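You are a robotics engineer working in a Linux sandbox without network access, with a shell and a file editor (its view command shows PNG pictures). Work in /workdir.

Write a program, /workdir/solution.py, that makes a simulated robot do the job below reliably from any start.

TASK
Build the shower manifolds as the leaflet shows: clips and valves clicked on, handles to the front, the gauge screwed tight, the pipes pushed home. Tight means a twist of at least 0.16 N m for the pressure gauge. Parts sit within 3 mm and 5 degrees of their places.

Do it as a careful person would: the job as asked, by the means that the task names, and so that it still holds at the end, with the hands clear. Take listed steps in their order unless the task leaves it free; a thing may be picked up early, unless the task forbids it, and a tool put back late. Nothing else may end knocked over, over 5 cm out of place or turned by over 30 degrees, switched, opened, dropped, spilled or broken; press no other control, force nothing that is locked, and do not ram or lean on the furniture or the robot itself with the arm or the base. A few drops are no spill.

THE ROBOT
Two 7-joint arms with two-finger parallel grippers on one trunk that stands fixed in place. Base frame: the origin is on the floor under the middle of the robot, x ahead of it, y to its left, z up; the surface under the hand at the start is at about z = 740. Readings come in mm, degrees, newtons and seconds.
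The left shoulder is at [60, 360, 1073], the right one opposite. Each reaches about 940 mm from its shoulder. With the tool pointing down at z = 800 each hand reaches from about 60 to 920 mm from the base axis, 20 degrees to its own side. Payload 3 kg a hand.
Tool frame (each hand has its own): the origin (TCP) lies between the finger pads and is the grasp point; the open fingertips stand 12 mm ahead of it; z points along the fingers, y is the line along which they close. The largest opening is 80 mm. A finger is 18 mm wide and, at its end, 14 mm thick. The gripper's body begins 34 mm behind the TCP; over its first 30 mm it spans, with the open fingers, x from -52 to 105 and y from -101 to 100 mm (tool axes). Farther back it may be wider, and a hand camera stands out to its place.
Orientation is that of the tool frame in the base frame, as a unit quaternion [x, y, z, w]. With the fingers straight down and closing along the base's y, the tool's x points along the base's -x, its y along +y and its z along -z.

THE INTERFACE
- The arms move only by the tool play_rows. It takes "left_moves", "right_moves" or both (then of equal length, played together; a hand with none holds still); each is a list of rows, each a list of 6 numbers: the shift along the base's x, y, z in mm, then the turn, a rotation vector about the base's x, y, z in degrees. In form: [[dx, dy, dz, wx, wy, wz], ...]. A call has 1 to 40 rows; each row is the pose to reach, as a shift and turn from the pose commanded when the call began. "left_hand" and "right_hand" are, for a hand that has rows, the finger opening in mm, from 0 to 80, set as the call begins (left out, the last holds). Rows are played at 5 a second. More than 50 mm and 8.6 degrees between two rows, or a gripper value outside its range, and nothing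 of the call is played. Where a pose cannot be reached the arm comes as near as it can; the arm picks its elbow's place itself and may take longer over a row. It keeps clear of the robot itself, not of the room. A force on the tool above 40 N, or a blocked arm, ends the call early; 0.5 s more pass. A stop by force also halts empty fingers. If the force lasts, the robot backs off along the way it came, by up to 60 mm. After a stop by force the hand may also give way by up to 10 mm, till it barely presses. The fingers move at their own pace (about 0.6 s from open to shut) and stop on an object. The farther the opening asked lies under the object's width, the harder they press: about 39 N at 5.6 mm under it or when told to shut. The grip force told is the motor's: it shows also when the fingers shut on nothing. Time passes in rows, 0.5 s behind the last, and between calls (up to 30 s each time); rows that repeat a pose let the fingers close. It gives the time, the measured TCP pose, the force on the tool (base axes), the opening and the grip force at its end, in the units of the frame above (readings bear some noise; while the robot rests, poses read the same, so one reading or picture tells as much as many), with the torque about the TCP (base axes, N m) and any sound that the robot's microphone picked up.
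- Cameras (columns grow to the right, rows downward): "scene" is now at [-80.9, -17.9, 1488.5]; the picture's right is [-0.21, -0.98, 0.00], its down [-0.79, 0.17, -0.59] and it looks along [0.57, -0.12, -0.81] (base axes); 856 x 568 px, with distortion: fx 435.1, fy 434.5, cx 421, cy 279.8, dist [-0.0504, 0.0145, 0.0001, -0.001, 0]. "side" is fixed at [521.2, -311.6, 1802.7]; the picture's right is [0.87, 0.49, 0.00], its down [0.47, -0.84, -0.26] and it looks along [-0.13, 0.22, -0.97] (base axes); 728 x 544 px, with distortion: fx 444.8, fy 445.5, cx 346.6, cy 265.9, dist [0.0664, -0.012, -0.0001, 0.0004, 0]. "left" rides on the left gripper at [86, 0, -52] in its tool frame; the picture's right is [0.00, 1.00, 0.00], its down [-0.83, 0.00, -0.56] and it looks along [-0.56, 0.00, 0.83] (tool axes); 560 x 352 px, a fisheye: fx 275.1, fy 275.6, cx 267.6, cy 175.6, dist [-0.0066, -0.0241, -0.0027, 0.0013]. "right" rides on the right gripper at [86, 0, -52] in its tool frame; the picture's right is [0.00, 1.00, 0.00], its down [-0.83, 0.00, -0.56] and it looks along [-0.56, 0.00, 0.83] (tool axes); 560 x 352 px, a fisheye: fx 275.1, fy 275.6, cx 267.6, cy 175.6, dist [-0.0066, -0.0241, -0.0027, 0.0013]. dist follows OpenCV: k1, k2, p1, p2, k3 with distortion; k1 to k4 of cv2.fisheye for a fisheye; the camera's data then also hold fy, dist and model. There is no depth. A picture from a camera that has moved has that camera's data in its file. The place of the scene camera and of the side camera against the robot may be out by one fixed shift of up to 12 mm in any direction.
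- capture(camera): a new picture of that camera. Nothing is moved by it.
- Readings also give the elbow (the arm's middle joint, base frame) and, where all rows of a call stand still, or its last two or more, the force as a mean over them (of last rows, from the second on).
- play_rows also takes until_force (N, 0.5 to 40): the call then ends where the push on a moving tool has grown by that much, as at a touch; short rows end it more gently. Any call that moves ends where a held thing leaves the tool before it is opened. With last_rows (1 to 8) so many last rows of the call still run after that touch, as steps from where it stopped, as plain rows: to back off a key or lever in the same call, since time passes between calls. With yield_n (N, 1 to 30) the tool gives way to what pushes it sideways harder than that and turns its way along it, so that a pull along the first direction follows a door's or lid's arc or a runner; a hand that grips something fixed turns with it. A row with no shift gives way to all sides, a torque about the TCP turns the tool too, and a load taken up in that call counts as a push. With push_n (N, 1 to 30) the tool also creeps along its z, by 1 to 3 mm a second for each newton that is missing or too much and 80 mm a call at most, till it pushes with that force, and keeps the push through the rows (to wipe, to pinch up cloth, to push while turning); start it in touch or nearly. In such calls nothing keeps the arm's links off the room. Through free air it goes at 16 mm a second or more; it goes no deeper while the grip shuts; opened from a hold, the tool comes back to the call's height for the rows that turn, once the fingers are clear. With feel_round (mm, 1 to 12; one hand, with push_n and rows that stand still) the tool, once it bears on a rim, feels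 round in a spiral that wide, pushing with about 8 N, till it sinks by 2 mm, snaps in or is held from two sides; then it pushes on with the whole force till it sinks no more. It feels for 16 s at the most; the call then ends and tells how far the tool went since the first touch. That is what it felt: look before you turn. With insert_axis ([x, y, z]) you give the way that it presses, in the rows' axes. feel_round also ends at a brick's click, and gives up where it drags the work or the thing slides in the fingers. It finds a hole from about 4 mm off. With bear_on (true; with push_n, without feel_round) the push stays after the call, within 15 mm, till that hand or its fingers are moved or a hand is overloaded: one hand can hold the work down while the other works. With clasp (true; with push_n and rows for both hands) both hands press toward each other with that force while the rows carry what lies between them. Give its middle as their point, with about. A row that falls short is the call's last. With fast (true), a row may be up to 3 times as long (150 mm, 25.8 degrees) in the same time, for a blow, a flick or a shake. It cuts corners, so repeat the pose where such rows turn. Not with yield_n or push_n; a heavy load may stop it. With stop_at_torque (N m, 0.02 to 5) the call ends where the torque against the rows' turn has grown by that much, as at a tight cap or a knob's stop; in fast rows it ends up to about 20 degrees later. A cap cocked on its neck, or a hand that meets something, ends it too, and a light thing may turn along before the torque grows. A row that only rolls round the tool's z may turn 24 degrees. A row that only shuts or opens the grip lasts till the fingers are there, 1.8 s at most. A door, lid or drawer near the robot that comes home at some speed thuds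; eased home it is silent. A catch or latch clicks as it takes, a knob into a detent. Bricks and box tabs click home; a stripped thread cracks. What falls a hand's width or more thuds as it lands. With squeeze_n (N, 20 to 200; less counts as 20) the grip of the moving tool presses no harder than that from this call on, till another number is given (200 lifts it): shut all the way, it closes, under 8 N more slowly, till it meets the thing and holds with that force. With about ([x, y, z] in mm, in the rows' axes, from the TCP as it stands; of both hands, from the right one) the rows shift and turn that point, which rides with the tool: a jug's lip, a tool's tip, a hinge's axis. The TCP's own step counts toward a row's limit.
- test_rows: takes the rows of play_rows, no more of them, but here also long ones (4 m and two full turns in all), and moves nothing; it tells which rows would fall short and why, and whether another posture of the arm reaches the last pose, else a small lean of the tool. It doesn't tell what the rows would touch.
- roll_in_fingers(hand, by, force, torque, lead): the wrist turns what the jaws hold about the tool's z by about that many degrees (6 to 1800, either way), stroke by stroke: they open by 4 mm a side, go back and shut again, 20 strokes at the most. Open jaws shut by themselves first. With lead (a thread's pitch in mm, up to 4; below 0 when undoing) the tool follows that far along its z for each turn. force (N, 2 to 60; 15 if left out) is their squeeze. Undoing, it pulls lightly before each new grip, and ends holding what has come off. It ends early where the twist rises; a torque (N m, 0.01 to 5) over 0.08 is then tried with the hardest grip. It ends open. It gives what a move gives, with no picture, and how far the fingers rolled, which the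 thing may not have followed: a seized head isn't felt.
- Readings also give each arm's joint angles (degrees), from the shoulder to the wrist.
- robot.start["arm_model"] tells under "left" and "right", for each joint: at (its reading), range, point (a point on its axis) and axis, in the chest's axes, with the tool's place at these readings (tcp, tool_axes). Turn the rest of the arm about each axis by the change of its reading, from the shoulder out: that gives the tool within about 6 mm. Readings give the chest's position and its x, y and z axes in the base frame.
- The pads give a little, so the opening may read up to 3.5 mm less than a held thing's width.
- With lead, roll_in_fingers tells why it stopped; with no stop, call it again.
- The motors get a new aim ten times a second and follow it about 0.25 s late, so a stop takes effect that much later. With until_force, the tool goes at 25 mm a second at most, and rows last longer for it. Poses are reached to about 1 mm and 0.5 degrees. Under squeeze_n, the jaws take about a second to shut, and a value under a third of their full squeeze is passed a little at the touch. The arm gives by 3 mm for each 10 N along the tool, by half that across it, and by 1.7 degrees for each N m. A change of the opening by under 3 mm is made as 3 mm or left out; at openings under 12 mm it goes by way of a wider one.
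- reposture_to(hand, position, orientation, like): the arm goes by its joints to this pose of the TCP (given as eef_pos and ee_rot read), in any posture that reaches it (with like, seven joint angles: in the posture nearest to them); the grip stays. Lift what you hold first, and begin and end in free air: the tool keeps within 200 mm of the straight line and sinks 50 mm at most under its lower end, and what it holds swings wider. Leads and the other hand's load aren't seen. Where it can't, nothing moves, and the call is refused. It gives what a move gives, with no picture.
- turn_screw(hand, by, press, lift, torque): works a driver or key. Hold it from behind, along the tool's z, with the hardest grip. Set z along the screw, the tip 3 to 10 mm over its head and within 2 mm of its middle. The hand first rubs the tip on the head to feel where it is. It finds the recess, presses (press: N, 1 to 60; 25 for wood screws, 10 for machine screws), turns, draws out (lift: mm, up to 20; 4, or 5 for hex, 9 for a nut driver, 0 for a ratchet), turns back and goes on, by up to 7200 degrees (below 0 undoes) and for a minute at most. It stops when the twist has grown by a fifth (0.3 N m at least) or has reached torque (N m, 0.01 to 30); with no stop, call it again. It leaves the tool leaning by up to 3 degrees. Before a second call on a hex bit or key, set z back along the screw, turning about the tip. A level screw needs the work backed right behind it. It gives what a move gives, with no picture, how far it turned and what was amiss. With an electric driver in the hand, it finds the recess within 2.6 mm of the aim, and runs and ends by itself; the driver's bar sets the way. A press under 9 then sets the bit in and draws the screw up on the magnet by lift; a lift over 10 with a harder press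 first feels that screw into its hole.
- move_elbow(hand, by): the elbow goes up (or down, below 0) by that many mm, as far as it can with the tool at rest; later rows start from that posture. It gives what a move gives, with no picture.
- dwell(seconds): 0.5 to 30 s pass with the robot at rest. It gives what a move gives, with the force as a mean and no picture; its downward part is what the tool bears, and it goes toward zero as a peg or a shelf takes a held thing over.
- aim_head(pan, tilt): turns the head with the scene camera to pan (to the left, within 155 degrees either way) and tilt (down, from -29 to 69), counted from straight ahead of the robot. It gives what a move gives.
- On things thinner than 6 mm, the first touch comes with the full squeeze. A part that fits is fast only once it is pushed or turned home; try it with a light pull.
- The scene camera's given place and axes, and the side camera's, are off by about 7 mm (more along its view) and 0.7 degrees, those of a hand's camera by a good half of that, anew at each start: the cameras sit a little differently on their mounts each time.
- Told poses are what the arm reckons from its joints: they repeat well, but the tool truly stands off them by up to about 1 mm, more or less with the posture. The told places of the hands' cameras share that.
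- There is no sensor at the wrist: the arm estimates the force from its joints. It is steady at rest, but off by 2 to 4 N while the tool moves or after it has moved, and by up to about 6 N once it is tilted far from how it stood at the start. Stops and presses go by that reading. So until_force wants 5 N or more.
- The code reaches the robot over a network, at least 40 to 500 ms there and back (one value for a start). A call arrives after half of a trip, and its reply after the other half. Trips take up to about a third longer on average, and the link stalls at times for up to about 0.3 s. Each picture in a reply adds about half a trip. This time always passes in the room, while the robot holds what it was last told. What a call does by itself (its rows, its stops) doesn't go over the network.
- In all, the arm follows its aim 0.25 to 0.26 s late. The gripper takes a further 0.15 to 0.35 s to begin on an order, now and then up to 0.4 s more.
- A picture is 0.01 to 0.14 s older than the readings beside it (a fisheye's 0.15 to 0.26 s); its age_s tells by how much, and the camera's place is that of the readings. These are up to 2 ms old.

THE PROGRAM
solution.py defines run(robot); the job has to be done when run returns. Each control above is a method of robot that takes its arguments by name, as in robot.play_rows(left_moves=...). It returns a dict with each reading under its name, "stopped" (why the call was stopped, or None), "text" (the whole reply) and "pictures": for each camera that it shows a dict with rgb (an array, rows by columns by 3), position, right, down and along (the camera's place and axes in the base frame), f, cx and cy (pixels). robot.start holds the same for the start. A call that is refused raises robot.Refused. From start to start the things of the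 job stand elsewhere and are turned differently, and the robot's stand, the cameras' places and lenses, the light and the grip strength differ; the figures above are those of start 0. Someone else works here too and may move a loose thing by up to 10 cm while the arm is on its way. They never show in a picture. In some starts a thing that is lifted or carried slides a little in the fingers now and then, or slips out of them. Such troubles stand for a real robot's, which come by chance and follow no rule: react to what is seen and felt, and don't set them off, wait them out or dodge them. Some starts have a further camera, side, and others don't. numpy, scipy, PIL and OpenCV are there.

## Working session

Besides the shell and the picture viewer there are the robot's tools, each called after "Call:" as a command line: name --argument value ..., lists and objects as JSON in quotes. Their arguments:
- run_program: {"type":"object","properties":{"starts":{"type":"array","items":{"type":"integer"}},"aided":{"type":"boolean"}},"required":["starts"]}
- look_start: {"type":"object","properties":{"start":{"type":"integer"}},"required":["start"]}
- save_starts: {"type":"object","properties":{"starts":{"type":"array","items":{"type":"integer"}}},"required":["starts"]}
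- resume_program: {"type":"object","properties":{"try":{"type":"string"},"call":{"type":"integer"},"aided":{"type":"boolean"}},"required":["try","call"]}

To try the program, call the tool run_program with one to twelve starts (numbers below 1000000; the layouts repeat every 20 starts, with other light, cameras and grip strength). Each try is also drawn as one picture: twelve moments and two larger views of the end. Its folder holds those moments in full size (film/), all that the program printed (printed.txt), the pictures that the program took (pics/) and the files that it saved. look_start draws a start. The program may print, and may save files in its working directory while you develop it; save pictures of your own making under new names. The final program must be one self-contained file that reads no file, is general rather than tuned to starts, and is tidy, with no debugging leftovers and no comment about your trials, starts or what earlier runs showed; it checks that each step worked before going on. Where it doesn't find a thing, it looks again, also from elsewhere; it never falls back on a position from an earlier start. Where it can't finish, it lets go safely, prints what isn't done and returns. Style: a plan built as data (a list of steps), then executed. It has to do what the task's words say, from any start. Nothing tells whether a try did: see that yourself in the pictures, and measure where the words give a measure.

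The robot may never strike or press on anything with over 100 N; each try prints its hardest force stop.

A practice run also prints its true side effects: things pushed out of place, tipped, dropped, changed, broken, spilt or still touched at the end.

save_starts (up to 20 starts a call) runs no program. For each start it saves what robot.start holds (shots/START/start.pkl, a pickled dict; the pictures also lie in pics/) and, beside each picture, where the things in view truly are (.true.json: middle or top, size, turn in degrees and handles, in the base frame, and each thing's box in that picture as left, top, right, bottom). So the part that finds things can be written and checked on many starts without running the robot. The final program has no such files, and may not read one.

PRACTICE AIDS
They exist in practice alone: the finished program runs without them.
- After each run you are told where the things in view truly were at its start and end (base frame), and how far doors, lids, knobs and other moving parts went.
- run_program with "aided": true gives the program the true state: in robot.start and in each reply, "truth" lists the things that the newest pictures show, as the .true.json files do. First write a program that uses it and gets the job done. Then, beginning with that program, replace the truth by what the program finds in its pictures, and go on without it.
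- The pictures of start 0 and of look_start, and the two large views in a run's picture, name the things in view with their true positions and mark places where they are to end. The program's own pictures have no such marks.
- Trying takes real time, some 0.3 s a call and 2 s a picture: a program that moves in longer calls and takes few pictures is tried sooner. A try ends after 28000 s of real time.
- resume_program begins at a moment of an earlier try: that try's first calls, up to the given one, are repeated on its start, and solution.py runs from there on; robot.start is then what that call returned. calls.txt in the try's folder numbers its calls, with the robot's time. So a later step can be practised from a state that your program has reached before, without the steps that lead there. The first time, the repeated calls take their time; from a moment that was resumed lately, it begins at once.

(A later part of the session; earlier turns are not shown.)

```bash
cd /workdir && cat src/g_move.py src/h_survey.py src/i_hold.py
```

```text
# ---------------------------------------------------------------- moving about

MARGIN = 14.0


class Space:
    """The room that one hand has, with the part that it holds."""

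    def __init__(self, bench, points):
        self.bench, self.points = bench, points

    def room(self, solids, far=25.0):
        """The least gap between the solids and anything else."""
        corners = np.vstack([s.corners() for s in solids])
        lo, hi = corners.min(0) - far, corners.max(0) + far
        near = self.points[self.points[:, 2] > lo[2]]
        near = near[((near > lo) & (near < hi)).all(1)]
        gap = min(far, float((corners[:, 2] - self.bench.floor(corners)).min()) + 3)
        return clearance(near, solids, gap) if len(near) else gap


def outfit(pose, opening, part=None, grip=None):
    """The solids of a hand at a pose, with those of the part in it."""
    return placed(hand_solids(opening), pose) + (placed(part.shape, pose @ grip) if part else [])


def raised(pose, height):
    return Pose((pose.t[0], pose.t[1], max(height, pose.t[2])), pose.R)


def facing(yaw, tilt=0.0):
    """A tool that points down, turned by yaw and leaning by tilt with its camera up."""
    return turn(yaw * EZ) @ turn(tilt * EY) @ DOWN


class Crew:
    """The robot with its two arms at the bench."""

    def __init__(self, robot):
        self.robot, self.bench = robot, None
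        self.arms = {side: Arm(robot, side) for side in ("left", "right")}
        self.done, self.sought, self.failed = set(), None, []

    def other(self, arm):
        return self.arms["left" if arm.side == "right" else "right"]

    def nearest(self, point):
        return self.arms["left" if point[1] > 0 else "right"]

    def forget(self, part):
        """Takes the part off the bench's lists; if it was mounted, its step is to be done again."""
        if part.step:
            del self.bench.mounted[part.step.name]
            self.done.discard(part.step.name)
            part.step = None
        else:
            self.bench.loose.remove(part)

    def space(self, arm):
        mate = self.other(arm)
        hand = surface_points(outfit(mate.pose, mate.opening, mate.part, mate.grip), 9.0)
        return Space(self.bench, np.vstack([self.bench.obstacles(), hand]))

    def park(self, arm):
        x, y, _ = self.bench.plate.t
        aside = Pose((np.clip(x - 30, 430, 520), y + 470 * arm.outward, self.bench.table + 250), DOWN)
        if arm.goal.gap(aside)[0] > 30:
            self.fly(arm, aside)

    def travel(self, arm, target, opening=None):
        """Goes to the target, with the other hand out of the way unless it holds something."""
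        if not self.other(arm).part:
            self.park(self.other(arm))
        self.sought = (arm, target)
        self.fly(arm, target, opening)

    def fly(self, arm, target, opening=None):
        """Up as far as needed, across and down to the target; if need be by a detour, on which the posture may change."""
        space, start, width = self.space(arm), arm.goal, max(arm.opening, opening or 0)

        def leg(a, b):
            for height in np.arange(max(a.t[2], b.t[2]), self.bench.table + 460, 15):
                ends = [raised(a, height), raised(b, height)]
                if all(space.room(outfit(p, width, arm.part, arm.grip), MARGIN) >= MARGIN for p in arm.path(ends, 18, 9)):
                    return ends
            raise Trouble(f"no free way for the {arm.side} hand")

        def pruned(*poses):
            return [p for before, p in zip((arm.goal, *poses), poses) if max(p.gap(before)) > 0.5] or poses[-1:]

        route = pruned(*leg(start, target), target)
        if not arm.can_follow(*route):
            first, second = arm.at_ease(start), arm.at_ease(target)
            out, across, back = leg(start, first), leg(first, second), leg(second, target)
            route = pruned(*out, *across, *back, target)
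            if not arm.can_follow(*route):
                height = max(across[0].t[2] + 60, self.bench.table + 280)
                arm.move(*pruned(*out, raised(first, height)))
                if arm.pose.t[2] < height - 40:
                    raise Trouble(f"the {arm.side} arm does not come up")
                arm.reposture(raised(second, height))
                route = pruned(*back, target)
        why = arm.move(*route, opening=opening)
        if why == "short" and arm.pose.gap(target)[0] < 25:
            why = arm.move(target)
        if why:
            raise Trouble(f"the {arm.side} arm stopped on its way ({why})")

    def glance(self, arm, spot, distance, yaw, tilt):
        """A picture of the spot; yaw counts toward the robot's middle."""
        space = Space(self.bench, self.bench.obstacles())
        for farther, more in ((0, 0), (0, 12), (0, -12), (60, 0), (0, 24), (60, 12), (60, -12)):
            pose = arm.viewpoint(spot, distance + farther, -arm.outward * yaw, tilt + more)
            if arm.kin.solve(pose) is not None and space.room(outfit(pose, 80)) > 15:
                self.travel(arm, pose, opening=80)
                return [arm.look()]
        log("  no viewpoint", spot, distance, yaw, tilt)  #DEV
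        return []

    def look_round(self, arm, spot, ways):
        return [view for way in ways for view in self.glance(arm, spot, *way)]


# ---------------------------------------------------------------- looking the work over

PLATE_VIEWS = ((260, 0, 15), (230, 45, 5), (210, 90, 0), (260, 90, 28), (230, -45, 10))
TRAY_VIEWS = ((290, 0, 12), (290, 45, 22), (280, 90, 10))
SEARCH_VIEWS = ((260, -30, 25), (260, 30, 8), (250, 90, 25))
HEAP_VIEWS = ((330, 90, 30), (300, 90, -5), (320, 30, 10))


def find_plate(crew):
    """The plate's rough place, from the head's camera."""
    robot = crew.robot
    picture = robot.start["pictures"]["scene"]
    for pan, tilt in ((-10, 52), (10, 48), (-30, 48), (-10, 38)):
        view = View(picture)
        plate, score = spot_plate([view], (500, -50), (350, 550), 740 + BOARD)
        x, share, _, _ = fit(lambda x: [(view.pose, placed(PLATE, plate.nudged(x)))], (8, 8, 0, 0, 0, 4), [view])
        if score > 0.8 and share > 0.4:
            return plate.nudged(x)
        for arm in crew.arms.values():
            arm.move(raised(arm.goal, 1080), Pose((430, 520 * arm.outward, 1080), DOWN))
        robot.aim_head(pan=pan, tilt=tilt)
        picture = robot.capture(camera="scene")["pictures"]["scene"]
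    raise Trouble("the mounting plate is not to be seen")


def calibrate(crew, arm):
    """Finds from pictures of the plate and the fingers how the camera sits on the hand; gives the plate's pose."""
    plate = crew.bench.plate
    views = crew.look_round(arm, plate((0, 20, 0)), PLATE_VIEWS)
    bare = [View(v.picture) for v in views]
    plate = spot_plate(views[:1], plate.t[:2], (160, 230), plate.t[2])[0]
    x = fit(lambda x: [(views[0].pose, placed(PLATE, plate.nudged(x)))], (8, 8, 0, 0, 0, 4), views[:1], spans=(12, 8, 5))[0]
    plate, mount = plate.nudged(x), Pose()
    for wobble, spans in ((0, (14, 10, 7, 5)), (0.3, (4, 3, 2))):
        def model(x):
            cameras = [v.told @ mount.nudged(x[6:12]) for v in views]
            solids = placed(PLATE, plate.nudged(x[:6]))
            return ([(c.shifted(d), solids) for c, d in zip(cameras, x[12:].reshape(-1, 3))]
                    + [(c, placed(pad_solids(80), v.tool)) for c, v in zip(cameras, views)])

        sigma = [9, 9, 4, 0.1, 0.1, 2, 4, 4, 4, 0.5, 0.5, 0.5] + [wobble] * 3 * len(views)
        x, share, _, spread = fit(model, sigma, views + bare, spans=spans)
        plate, mount = plate.nudged(x[:6]), mount.nudged(x[6:12])
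        log("  calibrate", arm.side, round(share, 2), plate.t, rotvec(plate.R), mount.t, rotvec(mount.R), x[12:])  #DEV
    if len(views) < 3 or share < 0.6:
        raise Trouble(f"the {arm.side} camera does not make out the plate")
    arm.mount = mount
    return plate


def survey_tray(crew, arm):
    bench = crew.bench
    near = bench.plate((-10, 325 * arm.outward, 0))
    views = crew.look_round(arm, near + 25 * EZ, TRAY_VIEWS)
    tray, score = spot_tray(views, near[:2], bench.table + TRAY_HEIGHT)
    log("  tray", arm.side, tray.t, round(heading(tray.R[:, 0]), 1), round(score, 2))  #DEV
    if score > 0.3:
        bench.trays[arm.side] = tray
    else:
        tray = Pose(near, bench.plate.R)
    bench.loose += detect(views, tray.t[:2], TRAY + 55, STOCK[arm.side], bench, 0.42)
    if arm.side == "left":
        behind = tray((TRAY[0] + 50, -30, 20))
        views += crew.look_round(arm, behind, HEAP_VIEWS)
        bench.clutter = np.vstack([bench.clutter, cloth_points(views, tray((TRAY[0] + 110, 0, 0))[:2], (130, 240), bench.table)])
    else:
        bench.keep_out_behind(tray, TRAY[0] + 15, (-60, 160))


def survey(crew, _step):
    """Learns where the plate, the trays and the parts are."""
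    left, right = crew.arms["left"], crew.arms["right"]
    bench = crew.bench = Bench(find_plate(crew))
    bench.keep_out_behind(bench.plate, 175, (-260, 140))
    bench.plate = calibrate(crew, right)
    survey_tray(crew, right)
    shift = bench.plate.t - calibrate(crew, left).t
    left.shift, left.bias = left.shift + shift, left.bias + shift
    survey_tray(crew, left)
    for part in bench.loose: log("  found", part, part.middle, part.pose.R[2], round(part.score, 2))  #DEV


def take_stock(crew, where):
    """Looks for parts that have gone from their places: first round a point, then all over the table."""
    bench = crew.bench
    spots = [bench.plate((x, y, 0)) for x in (0, -170, 190) for y in (0, 320, -320)]
    spots = sorted(spots, key=lambda s: np.linalg.norm(s - where) + 2 * abs(bench.plate.inv()(s)[0]))
    for spot, ways in [(where, TRAY_VIEWS)] + [(s, SEARCH_VIEWS) for s in spots]:
        spot = vec(spot[0], spot[1], bench.table + 30)
        views = crew.look_round(crew.nearest(spot), spot, ways)
        if not views:
            continue
        for part in bench.parts():
            if np.abs(part.middle - spot)[:2].max() < 170 and is_gone(part, views, bench.solids(part)):
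                log("  gone", part, part.middle)  #DEV
                crew.forget(part)
        found = detect(views, spot[:2], (210, 210), bench.missing(), bench, 0.55) if bench.missing() else []
        for part in found:
            part.confirmed = True
            log("  found", part, part.middle, part.pose.R[2], round(part.score, 2))  #DEV
        bench.loose += found
        if not bench.missing():
            return


# ---------------------------------------------------------------- choosing grips

ENOUGH, LEAST = 6.0, 1.5
ROUND = range(0, 360, 15)
LEANS = (0, 12, -12, 24)


def crowding(gap):
    """What it costs to work with no more than this gap."""
    return 6 * (ENOUGH - min(gap, ENOUGH)) if gap >= LEAST else np.inf


class Hold:
    """A way to hold a part: the tool's pose in the part's frame and the width between the pads."""

    def __init__(self, tool, width, cost=0.0):
        self.tool, self.width, self.cost = tool, width, cost
        self.opening = min(width + 13, 80) if width else 0


def usable(kind, holds):
    """Those of the holds in which the open hand keeps clear of the part itself."""
    for hold in holds:
        hold.cost += crowding(clearance(hold.tool.inv()(POINTS[kind]), hand_solids(hold.opening), ENOUGH) + 1.5)
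    return [hold for hold in holds if hold.cost < np.inf]


def from_above(at, width, yaws, leans=LEANS):
    return [Hold(Pose(at, facing(yaw, lean)), width, abs(lean)) for yaw in yaws for lean in leans]


MOUNTING_HOLDS = {kind: usable(kind, holds) for kind, holds in {
    "manifold": from_above((-14, 0, 19), 24, (0, 180), (0, 10, -10)),
    "clip": from_above((0, 0, 28), 51, (90, -90)),
    "gauge": from_above((0, 0, 37), 50, ROUND, (0,)),
    "valve": from_above((0, 0, 58), 25.4, ROUND),
    "pipe": from_above((0, 0, 78), 15.5, ROUND)}.items()}

# Where else the pads can take a part: a point, the line along which they close (None: any across its axis), width, cost.
PINCHES = {
    "manifold": [((-14, 0, 12), EY, 24, 0), ((-14, 0, 12), EZ, 24, 0)],
    "clip": [((0, 0, 3), EX, 51, 0), ((0, 0, 18), EX, 51, 0), ((0, 0, 26), EY, 15.4, 5), ((0, 0, 27.4), EZ, 4.8, 10)]
    + [((x, 0, 12), line, width, 15) for x in (-23.4, 23.4) for line, width in ((EX, 3.9), (EY, 15.4))],
    "gauge": [((0, 0, 11), None, 21, 0), ((0, 0, 36), None, 50, 0)],
    "valve": [((0, 0, 4), None, 25.4, 0), ((0, 0, 60), None, 25.4, 0), ((0, 0, 32), EZ, 64, 5),
              ((-7.9, 0, 32), EX, 38.6, 20)],
    "pipe": [((0, 0, z), None, 15.5, 0) for z in (12, 30, 45, 60, 78)],
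}

# The other poses, in a part's own frame, in which it looks the same; FREE_TURNING parts do at any turn as well.
GUISES = {"manifold": [Pose()], "clip": [Pose(), level((0, 0, 0), 180)], "gauge": [Pose()],
          "valve": [Pose(), Pose((0, 0, 64), turn(180 * EX))], "pipe": [Pose(), Pose((0, 0, 90), turn(180 * EX))]}
FREE_TURNING = ("gauge", "pipe")


def upright_guises(kind):
    if kind in FREE_TURNING:
        return [level((0, 0, 0), yaw) for yaw in range(0, 360, 30)]
    return [guise for guise in GUISES[kind] if guise.R[2, 2] > 0]


def resting_holds(kind, pose, bench):
    """The holds from above that a part offers as it rests, with the fingertips off the floor."""
    holds, axis = [], pose.R[:, 2]
    for point, line, width, cost in PINCHES[kind]:
        if line is not None:
            lines = [(pose.R @ line, 0)]
        elif abs(axis[2]) > 0.9:
            lines = [(pose.R @ turn(yaw * EZ) @ EX, 0) for yaw in range(0, 180, 20)]
        else:
            lines = [(turn(roll * axis) @ unit(np.cross(axis, EZ)), abs(roll)) for roll in (0, 10, -10)]
        tips = [(x, side * (width / 2 + y), 12) for x in (-9, 9) for side in (-1, 1) for y in (0, 18)]
        for y, roll in [(side * y, roll) for y, roll in lines for side in (-1, 1) if abs(y[2]) < 0.5]:
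            z = unit(y[2] * y - EZ)
            for lean in LEANS + (-24,):
                tool = Pose(pose(point), np.column_stack([np.cross(y, z), y, z]) @ turn(lean * EY))
                lack = max((bench.floor(tool(tips)) + 1 - tool(tips)[:, 2]).max(), 0)
                if lack < 7.5:
                    holds.append(Hold(pose.inv() @ tool.shifted(lack * EZ), width, cost + abs(lean) + 2 * roll + lack))
    return usable(kind, holds)


def nearest_rest(kind, up):
    """The resting pose in which this direction of the part comes nearest to pointing up."""
    turns = upright_guises(kind) if kind in FREE_TURNING else [Pose()]
    return max((resting @ guise @ spin for resting, _, _ in RESTS[kind] for guise in GUISES[kind] for spin in turns),
               key=lambda pose: pose.R[2] @ up)


def backed(tool, distance):
    return tool.shifted(-distance * tool.R[:, 2])


def cheapest(options, surcharge):
    """Of (estimate, option) pairs the one that costs least with its surcharge: (cost, option)."""
    best = (np.inf, None)
    for estimate, option in sorted(options, key=lambda pair: pair[0]):
        if estimate >= best[0]:
            break
        cost = estimate + surcharge(option)
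        if cost < best[0]:
            best = (cost, option)
    return best


# A hand in a hold on a part that is at a pose.
Stance = namedtuple("Stance", "arm pose hold")
# How a part gets from one stance to another; if two hands share the work, they meet with the part at that pose.
Way = namedtuple("Way", "cost part start end meeting")


class Planner:
    """Finds ways to move one part among the others."""

    def __init__(self, crew, part, *without):
        self.crew, self.bench, self.part, self.known = crew, crew.bench, part, {}
        self.space = Space(self.bench, self.bench.obstacles(part, *without))

    def estimate(self, stance):
        """The cost of a stance as far as it is quickly told: a lean, a twisted wrist, the other arm's side."""
        arm, tool = stance.arm, stance.pose @ stance.hold.tool
        across = (self.bench.plate.t[1] - tool.t[1]) * arm.outward
        if across > 300 or tool.R[2, 2] > -0.7:
            return np.inf
        yaw = abs(wrap(heading(-tool.R[:, 0]) + 25 * arm.outward))
        return stance.hold.cost + 0.05 * yaw + 0.3 * max(yaw - 100, 0) + 0.3 * max(across - 130, 0)

    def judge(self, stance):
        """The rest of its cost: want of room or reach, and having failed there before."""
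        arm, tool = stance.arm, stance.pose @ stance.hold.tool
        cost = crowding(self.space.room(outfit(tool, stance.hold.opening), ENOUGH))
        for up in (0, 60, 110):
            joints = arm.kin.solve(tool.shifted(up * EZ)) if cost < np.inf else None
            if joints is None:
                return np.inf
            cost += max(joints[3] - 163, 0) + max(30 - joints[3], 0) / 2
        gaps = [pose.gap(tool) for who, pose in self.crew.failed if who is arm]
        return cost + 25 * sum(distance < 70 and turned < 20 for distance, turned in gaps)

    def surcharge(self, stances):
        total = 0.0
        for stance in stances:
            if total < np.inf and stance not in self.known:
                self.known[stance] = self.judge(stance)
            total += self.known.get(stance, 0.0)
        return total

    def best(self, stances, count=1):
        """The few cheapest of the stances that work, as (cost, stance)."""
        options, chosen = [(self.estimate(stance), stance) for stance in stances], []
        while len(chosen) < count:
            cost, stance = cheapest(options, lambda s: self.surcharge([s]))
            if stance is None:
                break
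            chosen.append((cost, stance))
            options = [option for option in options if option[1] is not stance]
        return chosen

    def direct(self, pose, seats):
        """One hand takes the part as it is to be mounted."""
        starts = [Stance(arm, pose @ guise, hold) for guise in GUISES[self.part.kind]
                  for arm in self.crew.arms.values() for hold in MOUNTING_HOLDS[self.part.kind]]
        options = [(first + self.estimate(end), (start, end)) for start in starts
                   if (first := self.estimate(start)) < np.inf for end in [start._replace(pose=s) for s in seats]]
        cost, stances = cheapest(options, self.surcharge)
        return Way(cost, self.part, *stances, None) if stances else None

    def handed_on(self, pose, seats):
        """One hand takes the part as it lies, and the other takes it over as it is to be mounted."""
        kind = self.part.kind
        for arm in sorted(self.crew.arms.values(), key=lambda a: (self.bench.plate.t[1] - pose.t[1]) * a.outward):
            starts = [Stance(arm, guise, hold) for guise in [pose @ g for g in GUISES[kind] if g.R[2, 2] < 0] + [pose]
                      for hold in resting_holds(kind, guise, self.bench)
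                      if np.linalg.norm(hold.tool.t - MOUNTING_HOLDS[kind][0].tool.t) > 23 and hold.tool.R[2, 0] < 0.5]
            starts = self.best(starts, 4)
            ends = [Stance(self.crew.other(arm), seat, hold) for seat in seats for hold in MOUNTING_HOLDS[kind]]
            ends = self.best(ends, 8) if starts else []
            pairs = [(first + second, start, end) for first, start in starts for second, end in ends]
            for cost, start, end in sorted(pairs, key=lambda pair: pair[0]):
                meeting = self.meeting(start, end)
                if meeting:
                    return Way(cost + 100, self.part, start, end, meeting)
        return None

    def meeting(self, *stances):
        """A pose of the part in the air at which both hands can hold it, or None."""
        left, right = sorted(stances, key=lambda stance: stance.arm.side)
        hands = [outfit(stance.hold.tool, stance.hold.opening) for stance in (left, right)]
        if clearance(surface_points(hands[0], 6.0), hands[1], ENOUGH) < 3:
            return None
        a, b = left.hold.tool.R[:, 2], right.hold.tool.R[:, 2]
        y = unit(b - a)
        up = -(a + b) if angle(a, b) < 160 else left.hold.tool.R[:, 0]
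        x = unit(np.cross(y, up))
        frame = np.array([x, y, np.cross(x, y)])
        for roll, pitch in ((0, 0), (15, 0), (-15, 0), (0, -25), (0, -60), (0, 25), (0, -90), (0, 90), (0, 180)):
            R = turn(pitch * EY) @ turn(roll * EX) @ frame
            for height in (130, 160, 190, 230, 270):
                for spot in ((470, 0), (470, -90), (470, 90)):
                    pose = Pose(vec(*spot, self.bench.table + height) - R @ MIDDLE[self.part.kind], R)
                    if (all(self.space.room(placed(hand, pose), 22) >= 22 for hand in hands)
                            and all(s.arm.kin.solve(backed(pose @ s.hold.tool, back), 12) is not None
                                    for s in stances for back in (0, 60))):
                        return pose
        return None

    def to_seat(self, pose, seats):
        return self.direct(pose, seats) or self.handed_on(pose, seats)

    def free_spots(self, avoid):
        """Level places on the trays and the plate with room about them, as (cost, point)."""
        bench, points = self.bench, self.space.points
        spots = [tray((x, y, 0)) for tray in bench.trays.values() for x in range(-120, 121, 15) for y in range(-75, 76, 15)]
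        spots = np.array(spots + [bench.plate((x, -142, 0)) for x in (-60, 0, 60)])
        low, tall = (cKDTree(points[points[:, 2] > bench.table + z, :2]).query(spots[:, :2])[0] for z in (14, 45))
        costs = 0.05 * np.linalg.norm(spots - self.part.middle, axis=1) + 2 * np.maximum(45 - low, 0)
        costs += 0.3 * np.maximum(120 - tall, 0)
        chosen = []
        for cost, spot in sorted(zip(costs, spots), key=lambda pair: pair[0]):
            if (len(chosen) < 12 and all(np.linalg.norm(spot - other) > 40 for _, other in chosen)
                    and (avoid is None or np.linalg.norm((spot - avoid)[:2]) > 140)):
                chosen.append((cost, spot))
        return chosen

    def put_aside(self, starts, seats=None, avoid=None):
        """From one of the (cost, stance) pairs to a free spot: one from which it gets to a seat, or one far from a point."""
        options, spots = [], self.free_spots(avoid)
        for first, start in starts:
            resting = nearest_rest(self.part.kind, -start.hold.tool.R[:, 2])
            for second, spot in spots:
                ends = [start._replace(pose=level(spot, yaw) @ resting) for yaw in range(0, 360, 30)]
                options += [(first + second + self.estimate(end), (start, end)) for end in ends]
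        for cost, (start, end) in sorted(options, key=lambda pair: pair[0])[:300]:
            if (cost < np.inf and self.space.room(placed(self.part.shape, end.pose.shifted(3 * EZ)), ENOUGH) > 5
                    and self.surcharge([end]) < 30 and (seats is None or self.to_seat(end.pose, seats))):
                return Way(cost, self.part, start, end, None)
        return None

    def aside(self, seats=None, avoid=None):
        """A way to move the part from where it rests to a free spot."""
        kind, pose = self.part.kind, self.part.pose
        holds = resting_holds(kind, pose, self.bench) + MOUNTING_HOLDS[kind]
        return self.put_aside(self.best([Stance(a, pose, h) for a in self.crew.arms.values() for h in holds], 3), seats, avoid)


def making_room(crew, parts, seats):
    """A way to shift one of the parts, or else a neighbour that hems it in, so that it can be mounted afterwards."""
    for part in parts:
        way = Planner(crew, part).aside(seats)
        if way:
            return way
    pairs = [(np.linalg.norm((other.middle - part.middle)[:2]), part, other)
             for part in parts for other in crew.bench.loose if other is not part]
    pairs = [pair[1:] for pair in sorted(pairs, key=lambda pair: pair[0]) if pair[0] < 140]
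    freeing = (pair for pair in pairs if Planner(crew, *pair).to_seat(pair[0].pose, seats))
    for candidates in (freeing, pairs):
        for part, other in candidates:
            way = Planner(crew, other).aside(avoid=part.middle)
            if way:
                return way
    raise Lost(f"no hand can get at a {parts[0]}", parts[0].middle)
```

```bash
cd /workdir && cat src/j_handle.py src/k_mount.py src/z_plan.py
```

```text
# ---------------------------------------------------------------- taking and holding

def hover(part, tool):
    """The tool's pose, raised till the fingertips are well over the part."""
    return raised(tool, max(part.points[:, 2].max() + 26, tool.t[2] + 30))


def close_in(arm, part, approach, tool):
    """Brings the open fingers round the part."""
    if arm.move(approach, tool, step=8, until_force=9) and arm.pose.gap(tool)[0] > 3:
        arm.withdraw(approach.t - arm.pose.t)
        raise Lost(f"the fingers met something on their way to the {part}", part.middle)


def pick(crew, part, stance):
    """Looks closely at a loose part and lifts it."""
    (arm, part.pose, hold), bench = stance, crew.bench
    crew.travel(arm, hover(part, part.pose @ hold.tool), opening=hold.opening)
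    views = [arm.look()]
    pose, share = refine(part, views, bench.solids(part), shift=3, lift=0.4, lean=0.4, spin=3)
    log("  pick", part, round(share, 2), pose(MIDDLE[part.kind]) - part.middle, rotvec(pose.R @ part.pose.R.T), "hold", hold.tool.t, rotvec(hold.tool.R), round(hold.cost))  #DEV
    if share < (0.35 if part.confirmed else 0.55):
        crew.forget(part)
        raise Lost(f"the {part} is not where it was", part.middle)
    part.pose, tool = pose, pose @ hold.tool
    for other in bench.loose:
        near = other is not part and np.linalg.norm(other.middle - part.middle) < 130
        if near and not other.confirmed and is_gone(other, views, bench.solids(other)):
            crew.forget(other)
            raise Lost(f"a {other} is not where it was", other.middle)
    if Space(bench, bench.obstacles(part)).room(outfit(tool, hold.opening), ENOUGH) < 0:
        raise Trouble(f"the {part} lies too close to something for that grip")
    close_in(arm, part, hover(part, tool), tool)
    arm.take(part, hold)
    crew.forget(part)
    if arm.move(tool.shifted(32 * EZ), step=12) not in (None, "short"):
        arm.release()
        arm.withdraw(50 * EZ)
        raise Lost(f"the {part} did not come up", part.middle)


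def check_grip(arm, view, others):
    """Finds from the picture how the part sits in the fingers. Tells whether it has slid."""
    part = arm.part

    def fitted(start, play, spans):
        def grip(x):
            return Pose().nudged(x[:6]) @ start @ level((0, 0, 0), x[6])

        sigma = (play, 0.2 * arm.doubt, play, 0.15, play * 0.8, 0.4, 4.0 * (part.kind == "valve"))
        x, share, count, _ = fit(lambda x: [(view.pose, placed(part.shape, view.tool @ grip(x)))], sigma, [view], others, spans)
        return share * min(1.0, count / 30), grip(x)

    best = fitted(arm.grip, 0.6 * arm.doubt, (10, 6, 3, 2))
    log("  grip", round(best[0], 2), best[1].t - arm.grip.t, rotvec(best[1].R @ arm.grip.R.T))  #DEV
    starts = [arm.grip]
    if best[0] < 0.6:
        starts += [arm.grip.nudged(np.zeros(6)).shifted(vec(x, 0, z)) for x, z in ((0, 8), (0, 16), (8, 0), (-8, 0), (0, -8))]
        starts += [Pose(R=turn(tilt * EY)) @ arm.grip for tilt in (-30, -15, 15, 30)]
    slid = max((fitted(start, 6.0, (18, 12, 7, 4, 2)) for start in starts), key=lambda found: found[0])
    distance, turned = slid[1].gap(best[1])
    log("  loose", round(slid[0], 2), slid[1].t - arm.grip.t, rotvec(slid[1].R @ arm.grip.R.T))  #DEV
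    if slid[0] > best[0] + 0.05 and (distance > 2 or turned > 2.5):
        best = slid
    distance, turned = best[1].gap(arm.grip)
    arm.grip, arm.doubt = best[1], 1.0
    return distance > 5 or turned > 6


def hand_over(crew, giver, stance, meeting):
    """The other hand takes the part over in the air."""
    (taker, _, hold), part = stance, giver.part
    crew.travel(giver, meeting @ giver.grip.inv())
    if check_grip(giver, giver.look(), []):
        giver.move(meeting @ giver.grip.inv(), step=15)
    part.pose = giver.goal @ giver.grip
    crew.travel(taker, backed(part.pose @ hold.tool, 45), opening=hold.opening)
    hand = outfit(giver.goal, giver.opening)
    pose, share = refine(part, [taker.look()], placed(hand_solids(giver.opening, 1.5), giver.goal),
                         shift=2, lift=2, lean=2, spin=2, spans=(12, 7, 4, 2))
    log("  meet", round(share, 2), part.pose.inv()(pose.t), rotvec(part.pose.R.T @ pose.R))  #DEV
    if share < 0.35:
        raise Trouble(f"the {taker.side} hand does not see the {part} in the other")
    part.pose, tool = pose, pose @ hold.tool
    if clearance(surface_points(outfit(tool, hold.opening)), hand, ENOUGH) < 0:
        raise Trouble(f"the {part} has slid too far to be handed over")
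    close_in(taker, part, backed(tool, 35), tool)
    taker.take(part, hold, doubt=2.5)
    giver.release()
    giver.withdraw(-60 * giver.goal.R[:, 2])


def set_down(crew, arm, pose):
    """Puts the held part down gently."""
    part = arm.part
    crew.travel(arm, (pose @ arm.grip.inv()).shifted(32 * EZ))
    check_grip(arm, arm.look(), crew.bench.solids())
    tool = pose @ arm.grip.inv()
    arm.move(tool.shifted(22 * EZ), tool.shifted(-5 * EZ), step=4, until_force=6)
    arm.release()
    part.pose, part.confirmed = pose, False
    crew.bench.loose.append(part)
    arm.withdraw(45 * EZ)


def put_away(crew, arm):
    """Frees the hand of what it holds."""
    hold = Hold(arm.grip.inv(), arm.hold.width)
    arm.part.pose = arm.pose @ arm.grip
    way = Planner(crew, arm.part).put_aside([(0.0, Stance(arm, arm.part.pose, hold))])
    if way is None:
        raise Trouble(f"there is no place to put the {arm.part} down")
    set_down(crew, arm, way.end.pose)


def fetch(crew, step):
    """Gets a part for the step into a hand, held as it is mounted. Gives the stance in which that is done."""
    seats = [crew.bench.seat(step) @ guise for guise in upright_guises(step.sort[0])]
    for _ in range(6):
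        parts = [part for part in crew.bench.loose if part.sort == step.sort]
        if not parts:
            raise Lost(f"no part for the {step.name} is in sight", seats[0].t)
        planners = [Planner(crew, part) for part in parts]
        ways = [way for p in planners if (way := p.direct(p.part.pose, seats))]
        ways = ways or [way for p in planners if (way := p.handed_on(p.part.pose, seats))]
        way = min(ways, key=lambda w: w.cost) if ways else making_room(crew, parts, seats)
        log("  way", "mount" if ways else "ASIDE", way.part, round(way.cost), way.start.arm.side, way.end.arm.side, way.part.middle, way.end.pose.t, way.meeting and way.meeting.t)  #DEV
        pick(crew, way.part, way.start)
        if way.meeting:
            hand_over(crew, way.start.arm, way.end, way.meeting)
        if ways:
            return way.end
        set_down(crew, way.start.arm, way.end.pose)
    raise Trouble(f"no part for the {step.name} can be got at")


# ---------------------------------------------------------------- mounting

# How a part goes on: the height over its seat at which it meets the mouth, the push that sends it home, whether it clicks.
Joint = namedtuple("Joint", "mouth push clicks")
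JOINTS = {"manifold": Joint(23, 0, False), "clip": Joint(13, 22, True), "gauge": Joint(10.9, 0, False),
          "valve": Joint(20, 26, True), "pipe": Joint(22, 18, False)}
STIFFNESS = 1.6
THREAD_PITCH = 1.5
TIGHT = 0.35
CHECK_VIEWS = ((200, 0, 10), (200, 70, 10))
FINAL_VIEWS = ((280, 0, 5), (280, 60, 5), (280, -45, 5))


def find_seat(bench, step, views, others):
    """The step's seat as the views show the thing that carries it, and the share of that thing's borders that show."""
    base = bench.mounted.get(step.base)
    solids = base.solids if base else placed(PLATE, bench.plate)
    rest_of_them = [s for part in bench.parts(base) for s in part.solids] + (placed(PLATE[2:], bench.plate) if base else [])
    seat = bench.seat(step)

    def moved(x):
        return seat.nudged(vec(*x[:3], 0, 0, x[3]))

    def model(x):
        return [(view.pose, placed(solids, moved(x) @ seat.inv())) for view in views]

    x, share, count, _ = fit(model, (1.5, 1.5, 0.3, 0.15), views, rest_of_them + others, spans=(9, 5, 3, 2))
    log("  base", round(share, 2), count, x)  #DEV
    return moved(x), share


def line_up(crew, arm, step, guise):
    """Brings the held part over its seat. Gives the tool's pose at which it is home."""
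    bench, part = crew.bench, arm.part
    for _ in range(3):
        crew.travel(arm, (bench.seat(step) @ guise @ arm.grip.inv()).shifted(33 * EZ))
        view = arm.look()
        slid = check_grip(arm, view, bench.solids())
        seat, share = find_seat(bench, step, [view], placed(part.shape, view.tool @ arm.grip))
        tool = seat @ guise @ arm.grip.inv()
        if share < 0.3:
            raise Lost(f"the seat of the {step.name} is not as it was", seat.t)
        if tool.R[2, 2] > -0.8 or Space(bench, bench.obstacles()).room(outfit(tool, arm.opening + 6), ENOUGH) < 0:
            raise Trouble(f"the {part} has slid too far in the fingers")
        if not slid:
            break
    return tool


def enter(arm, tool, joint):
    """Lowers the held part into its mouth, feeling for it where it meets the rim. Tells whether it went in."""
    def is_in():
        return arm.pose.t[2] - tool.t[2] < joint.mouth - 2.2

    arm.move(tool.shifted(27 * EZ), tool.shifted(-5 * EZ), step=3, until_force=7)
    log("  touch", round(arm.pose.t[2] - tool.t[2], 1))  #DEV
    if is_in():
        return True
    arm.move(push_n=11, feel_round=3, insert_axis=[0, 0, -1], rest=3)
    went_in = is_in()
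    log("  felt", arm.pose.t - tool.t)  #DEV
    arm.move(arm.goal.shifted(10 / STIFFNESS * EZ), step=3)
    arm.aim = arm.reading
    return went_in


def push(arm, force, travel):
    """Pushes straight down with the force; what is pushed may go down by that travel."""
    arm.move(arm.goal.shifted(-(travel + force / STIFFNESS + 5) * EZ), step=2, until_force=force, rest=0)


def screw_tight(arm):
    """Starts the thread under a light push, then turns on until a fresh grip meets the full twist at once."""
    arm.move(*[arm.goal.nudged(vec(0, 0, 0, 0, 0, -yaw)) for yaw in (90, 180)], swing=16, push_n=6)
    arm.part = None
    for _ in range(6):
        arm.read(arm.robot.roll_in_fingers(hand=arm.side, by=1800, force=15, torque=TIGHT, lead=THREAD_PITCH))
        arm.aim = arm.reading
        note_move(arm, "roll")  #DEV
        if "twist" in (arm.reply["stopped"] or "") and abs(arm.reply["fingers rolled"]) < 60:
            return True
    return False


def press_on(crew, part):
    """Presses a part home with the shut fingertips. Tells whether it clicked."""
    top = POINTS[part.kind][:, 2].max()
    holds = from_above((0, 0, top + 12), 0, range(0, 360, 30))
    stances = Planner(crew, part).best([Stance(arm, part.pose, hold) for arm in crew.arms.values() for hold in holds])
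    if not stances:
        raise Trouble(f"no hand can press on the {part}")
    arm, pose, hold = stances[0][1]
    tool, clicks = pose @ hold.tool, arm.clicks
    crew.travel(arm, tool.shifted(25 * EZ), opening=0)
    arm.move(tool.shifted(-9 * EZ), step=3, until_force=7)
    push(arm, JOINTS[part.kind].push + 4, 6)
    arm.withdraw(45 * EZ)
    return arm, arm.clicks > clicks


def adjust(crew, part, pose):
    """Grips a mounted part and slides or turns it to the pose."""
    holds = MOUNTING_HOLDS[part.kind]
    if part.kind == "manifold":
        holds = from_above((-140, 0, 14), 21.8, (0, 180))
    stances = Planner(crew, part).best([Stance(arm, part.pose, hold) for arm in crew.arms.values() for hold in holds])
    if not stances:
        raise Trouble(f"no hand can set the {part} right")
    arm, _, hold = stances[0][1]
    tool = part.pose @ hold.tool
    crew.travel(arm, hover(part, tool), opening=hold.opening)
    arm.look()
    close_in(arm, part, hover(part, tool), tool)
    arm.take(part, hold)
    arm.move(pose @ hold.tool, step=1, swing=1.5, rest=2, until_force=18)
    arm.release()
    arm.withdraw(hover(part, tool).t - tool.t)
    part.pose = pose
    return arm


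def measure(crew, part, views):
    """How a mounted part sits: its pose against its seat, and the share of its borders that show."""
    bench = crew.bench
    seat, _ = find_seat(bench, part.step, views, [])
    spin = 0 if part.kind in FREE_TURNING else 4
    pose, share = refine(part, views, bench.solids(part), shift=2.5, lift=4, lean=1.5, spin=spin, spans=(9, 5, 3, 2))
    off = min((seat.inv() @ pose @ guise for guise in GUISES[part.kind]), key=lambda p: p.gap(Pose())[1])
    log("  sits", part.step.name, round(share, 2), off.t, rotvec(off.R))  #DEV
    return off, share


def fault(part, off):
    """What is wrong with a part that sits like this, or None."""
    sideways, yaw = np.hypot(*off.t[:2]), 0 if part.kind in FREE_TURNING else abs(heading(off.R[:, 0]))
    if sideways > 6 or off.t[2] > JOINTS[part.kind].mouth - 3 or angle(off.R[:, 2], EZ) > (2.5 if part.kind == "manifold" else 7):
        return "off"
    if off.t[2] > 3 and part.kind != "manifold":
        return "high"
    if (part.kind == "manifold" and abs(off.t[0]) > 1.8) or (part.kind == "valve" and yaw > 3.2):
        return "askew"
    return None


def confirm(crew, part, views, home=True):
    """Checks in the views that the part sits in its place, and mends what it can."""
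    bench, step = crew.bench, part.step
    for _ in range(4):
        off, share = measure(crew, part, views)
        if share < 0.5 or fault(part, off):
            views = crew.look_round(crew.nearest(part.middle), part.middle, CHECK_VIEWS) or views
            off, share = measure(crew, part, views)
        wrong, seat = fault(part, off), bench.seat(step)
        if share < 0.35 or wrong == "off" or (wrong and part.kind == "gauge"):
            crew.forget(part)
            raise Lost(f"the {step.name} does not sit in its place", seat.t)
        if wrong is None and home:
            part.pose = seat @ Pose((off.t[0], 0, 0)) if part.kind == "manifold" else seat
            return
        if wrong == "askew":
            part.pose = seat @ level((off.t[0] * (part.kind == "manifold"), 0, 0), heading(off.R[:, 0]) * (part.kind == "valve"))
            arm = adjust(crew, part, seat)
        else:
            arm, home = press_on(crew, part)[0], True
        views = [arm.look()]
    print(f"not sure: the {step.name} could not be set quite right")


def mount(crew, step):
    """Fetches a part, puts it on its seat and checks it."""
    bench, joint = crew.bench, JOINTS[step.sort[0]]
    if step.name in bench.mounted:
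        part = bench.mounted[step.name]
        return confirm(crew, part, crew.look_round(crew.nearest(part.middle), part.middle, CHECK_VIEWS), not joint.clicks)
    arm, pose, _ = fetch(crew, step)
    part, clicks, guise = arm.part, arm.clicks, bench.seat(step).inv() @ pose
    for _ in range(3):
        tool = line_up(crew, arm, step, guise)
        if enter(arm, tool, joint):
            break
        arm.withdraw((tool.t[2] + 33 - arm.pose.t[2]) * EZ)
    else:
        raise Trouble(f"the {part} does not go onto its seat")
    if joint.push:
        push(arm, joint.push, arm.pose.t[2] - tool.t[2])
        log("  pushed", round(arm.pose.t[2] - tool.t[2], 1), arm.clicks - clicks)  #DEV
    tight = part.kind != "gauge" or screw_tight(arm)
    arm.release()
    arm.withdraw(45 * EZ)
    if not tight:
        raise Lost("the gauge does not come tight", tool.t)
    part.pose, part.step, bench.mounted[step.name] = bench.seat(step), step, part
    confirm(crew, part, [arm.look()], arm.clicks > clicks or not joint.clicks)


def inspect(crew, _step):
    """Looks the whole work over once more."""
    bench = crew.bench
    views = crew.look_round(crew.nearest(bench.plate.t), bench.plate((0, 0, 60)), FINAL_VIEWS)
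    for part in list(bench.mounted.values()):
        off, share = measure(crew, part, views)
        if share < 0.35 or fault(part, off):
            confirm(crew, part, views)


def recover(crew, trouble):
    """Empties the hands and finds the parts again after a trouble."""
    if crew.sought:
        crew.failed.append(crew.sought)
    for arm in crew.arms.values():
        if arm.part:
            put_away(crew, arm)
    if isinstance(trouble, Lost):
        take_stock(crew, trouble.where)


def clear_hands(crew, _step):
    for arm in crew.arms.values():
        if arm.part:
            put_away(crew, arm)
    for arm in crew.arms.values():
        crew.park(arm)


# ---------------------------------------------------------------- the plan

class Step:
    """One thing to do; for a part to mount also its sort, the step that it sits on (None: the plate) and its seat there."""

    def __init__(self, action, name, sort=None, base=None, seat=None):
        self.action, self.name, self.sort, self.base, self.seat = action, name, sort, base, seat


ROWS = {"red": "hot", "blue": "cold"}
PORTS = [("red", 1), ("red", 2), ("blue", 1), ("blue", 2), ("blue", 3)]

PLAN = [
    Step(survey, "survey"),
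    *[Step(mount, f"{row} manifold", ("manifold", colour), None, level((ROW_X[colour], 0, SEAT_Z), -90))
      for colour, row in ROWS.items()],
    *[Step(mount, f"{row} {end} clip", ("clip", "white"), None, Pose((ROW_X[colour], y, SEAT_Z + 0.8)))
      for end, y in zip(("left", "right"), CRADLE_Y) for colour, row in reversed(ROWS.items())],
    Step(mount, "gauge", ("gauge", "black"), "hot manifold", Pose((PITCH, 0, PORT_Z + 1.1))),
    *[Step(mount, f"{colour} valve {n}", ("valve", colour), f"{ROWS[colour]} manifold", level(((n - 2) * PITCH, 0, PORT_Z), 90))
      for colour, n in PORTS],
    *[Step(mount, f"{colour} pipe {n}", ("pipe", colour), f"{colour} valve {n}", Pose((0, 0, 42.5))) for colour, n in PORTS],
    Step(inspect, "final check"),
    Step(clear_hands, "clearing the hands"),
]
ATTEMPTS = 5


def run(robot):
    crew, failures, trouble = Crew(robot), Counter(), None
    crew = dev_start(robot)  #DEV

    def remaining():
        return [step for step in PLAN if step.name not in crew.done]

    while remaining() and max(failures.values(), default=0) < ATTEMPTS:
        step = remaining()[0]
        try:
            if trouble is None:
                dev_step(crew, step)  #DEV
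                step.action(crew, step)
                crew.done.add(step.name)
            elif step.action is not survey:
                recover(crew, trouble)
            trouble = None
        except (Trouble, robot.Refused) as error:
            print(f"{step.name}: {error}")
            log("!! TROUBLE", step.name, error)  #DEV
            failures[step.name] += 1
            trouble = error
    if remaining():
        print("not done:", ", ".join(step.name for step in remaining()))
        try:
            if crew.bench:
                clear_hands(crew, None)
        except (Trouble, robot.Refused) as error:
            print(f"the hands are not clear: {error}")
```

```bash
cd /workdir && cat dev/hooks.py dev/dv.py dev/sheet.py dev/lg.sh dev/mk.sh dev/ed.py; ls runs; ls runs/014_start35 | head -30
```

```text
import pickle as _pk, time as _tm
np.set_printoptions(precision=1,suppress=True,linewidth=200)
_LOG=open('log.txt','w'); _N=[0]
def log(*a): print(*a,file=_LOG,flush=True)
def note_move(a,opt):
    r=a.reply
    extra=[l for l in r['text'].split('\n') if l and not l.startswith(('left_','right_','clock','chest','head','left joints','right joints','stopped in'))]
    log(f"  [{r['clock']:.1f}] {a.side[0].upper()} at {a.pose.t} ypr {rotvec(a.pose.R@DOWN.T)} err {a.reading.t-a.aim.t} F {a.force} T {[round(float(t),2) for t in a.torque]} op {a.opening} g {r[a.side+'_gripper_force']} q {a.joints.round().astype(int)} {opt or ''} {(r['stopped'] or '').replace('; the commanded pose now lies on the row','#').split('#')[0].replace('the force on the tool changed by as much as was asked','FORCE')} {extra or ''}")
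def note_view(a,v):
    _N[0]+=1; v.name=f'p{_N[0]:03d}'
    p=dict(v.picture); p['tcp']=a.reading.t; p['R']=a.reading.R; p['open']=a.opening; p['truth']=a.truth; p['mount']=(a.mount.t,a.mount.R); p['side']=a.side
    p['rgb']=None; p['png']=cv2.imencode('.png',v.picture['rgb'])[1]
    _pk.dump(p,open(v.name+'.pkl','wb')); log(f"  [{a.reply['clock']:.1f}] {a.side[0].upper()} picture {v.name} off {v.tool.t-a.goal.t} bias {a.bias}")
class _Count:
    def __init__(s,r,n=0): s.r=r; s.n=n; s.start=r.start; s.Refused=r.Refused
    def __getattr__(s,k):
        f=getattr(s.r,k)
        def g(*a,**kw):
            s.n+=1; return f(*a,**kw)
        return g
def _freeze(o,memo):
    if isinstance(o,_Count): return ('R',)
    if type(o).__name__=='Step': return ('S',o.name)
    if type(o).__name__ in globals() and hasattr(o,'__dict__') and globals()[type(o).__name__] is type(o):
        if id(o) in memo: return ('M',id(o))
        memo[id(o)]=o
        return ('O',id(o),type(o).__name__,{k:_freeze(v,memo) for k,v in o.__dict__.items() if k not in('reply','views','truth')})
    if isinstance(o,list): return ('L',[_freeze(v,memo) for v in o])
    if isinstance(o,tuple): return ('T',[_freeze(v,memo) for v in o])
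    if isinstance(o,dict): return ('D',[(_freeze(k,memo),_freeze(v,memo)) for k,v in o.items()])
    return ('V',o)
def _thaw(f,memo,robot):
    t=f[0]
    if t=='R': return robot
    if t=='S': return next(s for s in PLAN if s.name==f[1])
    if t=='M': return memo[f[1]]
    if t=='O':
        o=memo[f[1]]=object.__new__(globals()[f[2]])
        for k,v in f[3].items(): o.__dict__[k]=_thaw(v,memo,robot)
        return o
    if t=='L': return [_thaw(v,memo,robot) for v in f[1]]
    if t=='T': return tuple(_thaw(v,memo,robot) for v in f[1])
    if t=='D': return {_thaw(k,memo,robot):_thaw(v,memo,robot) for k,v in f[1]}
    return f[1]
def checkpoint(crew,name):
    import zlib
    n=crew.robot.n; log(f'== checkpoint {name} call {n} picture {_N[0]} real {_tm.time()-_T0:.0f} cpu {_tm.process_time():.0f}')
    open(f'ck_{name}.bin','wb').write(zlib.compress(_pk.dumps((n,_N[0],_freeze(crew,{})))))
_RESUME=None; _T0=_tm.time(); _CK=[0]; _STOP=None
def resumed(robot):
    if not _RESUME: return None
    import zlib,base64
    n,_N[0],f=_pk.loads(zlib.decompress(base64.b64decode(_RESUME))); robot.n=n
    crew=_thaw(f,{},robot)
    for a in crew.arms.values():
        a.reply={'clock':0}
        if f'{a.side}_eef_pos' in robot.start: a.read(robot.start)
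    return crew
def dev_start(robot):
    robot=_Count(robot); return resumed(robot) or Crew(robot)
class _Halt(BaseException): pass
def dev_step(crew,step):
    if _STOP and step.name==_STOP: crew.done|={s.name for s in PLAN}; step.action=lambda *a:None
    _CK[0]+=1; checkpoint(crew,f"{_CK[0]}"); log('##',step.name)
import glob,pickle,sys,os
for _f in sorted(glob.glob('/workdir/src/[a-y]_*.py')): exec(compile(open(_f).read(),_f,'exec'))
sys.path.insert(0,'/workdir/dev')
from sheet import sheet,rd
np.set_printoptions(precision=2,suppress=True,linewidth=170)
def ld(run,name,mount=None):
    p=rd(f'/workdir/runs/{run}/{name}.pkl'); v=View(p,mount); v.tool=Pose(p['tcp'],p['R']); v.opening=p['open']; v.truth=p.get('truth'); return v
def overlay(v,solids,others=(),s=3,pose=None,crop=True,g=0.8,pad=15,size=None):
    pose=pose or v.pose
    idx,u,px,n,inner=outline(v,solids,list(others)+v.blockers,pose,step=2.5)
    im=(255*(v.rgb/255)**g).astype(np.uint8)
    x0,y0,x1,y1=0,0,im.shape[1],im.shape[0]
    if crop and len(px):
        x0,y0=np.maximum(px.min(0)-pad,0).astype(int); x1,y1=(px.max(0)+pad).astype(int)
    im=im[y0:y1,x0:x1]
    if size: s=min(size/im.shape[0],size/im.shape[1])
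    im=cv2.resize(im,None,fx=s,fy=s,interpolation=cv2.INTER_CUBIC)
    for q in px: cv2.circle(im,tuple((((q-[x0,y0])+0.5)*s*16-8).astype(int)),18,(0,255,0),-1,cv2.LINE_AA,4)
    return np.ascontiguousarray(im[::-1,::-1]) if v.fisheye else im
def onz(v,uv,z):
    d=v.rays(np.array(uv,float)); return v.pose.t+d*((z-v.pose.t[2])/d[...,2])[...,None]
def ortho(v,x0,x1,y0,y1,z,s=1.0):
    X,Y=np.meshgrid(np.arange(x1,x0,-1/s),np.arange(y1,y0,-1/s),indexing='ij')
    return v.sample(v.project(np.stack([X,Y,np.full_like(X,z)],-1))).astype(np.uint8)
NOM=Pose((86,0,-52),Rotation.from_matrix(np.array([[0,1,0],[-0.8268,0,-0.5625],[-0.5625,0,0.8268]]).T).as_matrix())
_ld=ld
def ld(run,name,mount=None):
    v=_ld(run,name,mount); v.read=v.tool; v.tool=v.told@NOM.inv(); return v
log=print
_ld2=ld
def ld(run,name,mount=None):
    p=rd(f'/workdir/runs/{run}/{name}.pkl')
    if mount is None and 'mount' in p: mount=Pose(*p['mount'])
    v=_ld2(run,name,mount); v.blockers=placed(hand_solids(v.opening,1.5)[:5],v.tool); v.name=name; return v
def ldbench(run):
    d=pickle.load(open(f'/workdir/runs/{run}/bench.pkl','rb')); b=Bench(Pose(*d['plate'])); b.trays={k:Pose(*p) for k,p in d['trays'].items()}; b.clutter=d['clutter']; return b
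def lds(run,*ns): return [ld(run,f'p{n:03d}') for n in ns]
import sys,pickle,numpy as np,cv2
from PIL import Image
def sheet(ims,cols,out,s=1.0):
    ims=[cv2.resize(i,None,fx=s,fy=s,interpolation=cv2.INTER_CUBIC) for i in ims]
    h=max(i.shape[0] for i in ims); w=max(i.shape[1] for i in ims)
    W=np.zeros((h*((len(ims)+cols-1)//cols),w*cols,3),np.uint8)
    for k,i in enumerate(ims):
        if i.ndim==2: i=np.dstack([i]*3)
        W[k//cols*h:k//cols*h+i.shape[0],k%cols*w:k%cols*w+i.shape[1]]=i
    Image.fromarray(W).save(out)
def rd(f):
    p=pickle.load(open(f,'rb'))
    if isinstance(p,dict) and p.get('png') is not None: p['rgb']=cv2.imdecode(p['png'],1)
    return p
if __name__=='__main__':
    d,cols,s=sys.argv[1],int(sys.argv[2]),float(sys.argv[3])
    ims=[]
    for n in sys.argv[4:]:
        p=rd(f'{d}/{n}.pkl'); im=p['rgb']
        if p['model']=='fisheye': im=im[::-1,::-1]
        ims.append(np.ascontiguousarray(im))
    sheet(ims,cols,'/workdir/v/a.png',s)
#!/bin/bash
# lg.sh run [from] [to]: summary log (no moves);  M=1 with moves
sed -n "/${2:-.}/,/${3:-NEVERMATCH}/p" /workdir/runs/$1/log.txt | { if [ -z "$M" ]; then grep -vE '^  \[[0-9.]+\] [LR] at' | sed -E 's/^  \[[0-9.]+\] ([LR]) picture (p[0-9]+).*/\1\2/' ; else sed -E 's/ T \[[^]]*\]//; s/ off .*bias.*//'; fi; } | sed -E 's/ +/ /g; s/\[ /[/g; s/ \]/]/g; s/-0\.([] ])/0\1/g; s/([0-9])\.([] ])/\1\2/g' | cut -c1-${W:-150} | awk '/^[LR]p[0-9]+$/{printf "%s ",$0;next}{print}'
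#!/bin/bash
# mk.sh [experiment|-] [run checkpoint]: dev build;  STOP='step name' ends before that step
cd /workdir
{ cat src/[a-y]_*.py; cat dev/hooks.py; cat src/z_*.py; if [ -n "$1" ] && [ "$1" != "-" ]; then cat dev/$1.py; fi
if [ -n "$STOP" ]; then echo "_STOP='$STOP'"; fi
if [ -n "$2" ]; then echo "_RESUME='$(base64 -w0 runs/$2/ck_$3.bin)'"; grep "checkpoint $3 " runs/$2/log.txt >&2; fi; } > solution.py
python3 -m py_compile solution.py && wc -l solution.py
def sub(f,a,b,n=1):
    f='/workdir/src/'+f; s=open(f).read(); assert a in s,(f,a); open(f,'w').write(s.replace(a,b) if n==0 else s.replace(a,b,n))
def cut(f,a,b,new):
    f='/workdir/src/'+f; s=open(f).read(); i=s.index(a); j=s.index(b,i) if b else len(s); open(f,'w').write(s[:i]+new+s[j:])
002_start0
003_start0
004_start15
004_start7
005_start0
006_start0
007_start10
007_start3
008_start10
008_start3
009_start10
010_start10
011_start10
012_start10
013_start10
014_start24
014_start35
calls.txt
ck_1.bin
ck_2.bin
ck_3.bin
ck_4.bin
ck_5.bin
film
film.png
log.txt
p001.pkl
p002.pkl
p003.pkl
p004.pkl
p005.pkl
p006.pkl
p007.pkl
p008.pkl
p009.pkl
p010.pkl
p011.pkl
p012.pkl
p013.pkl
p014.pkl
p015.pkl
p016.pkl
p017.pkl
p018.pkl
p019.pkl
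p020.pkl
p021.pkl
```

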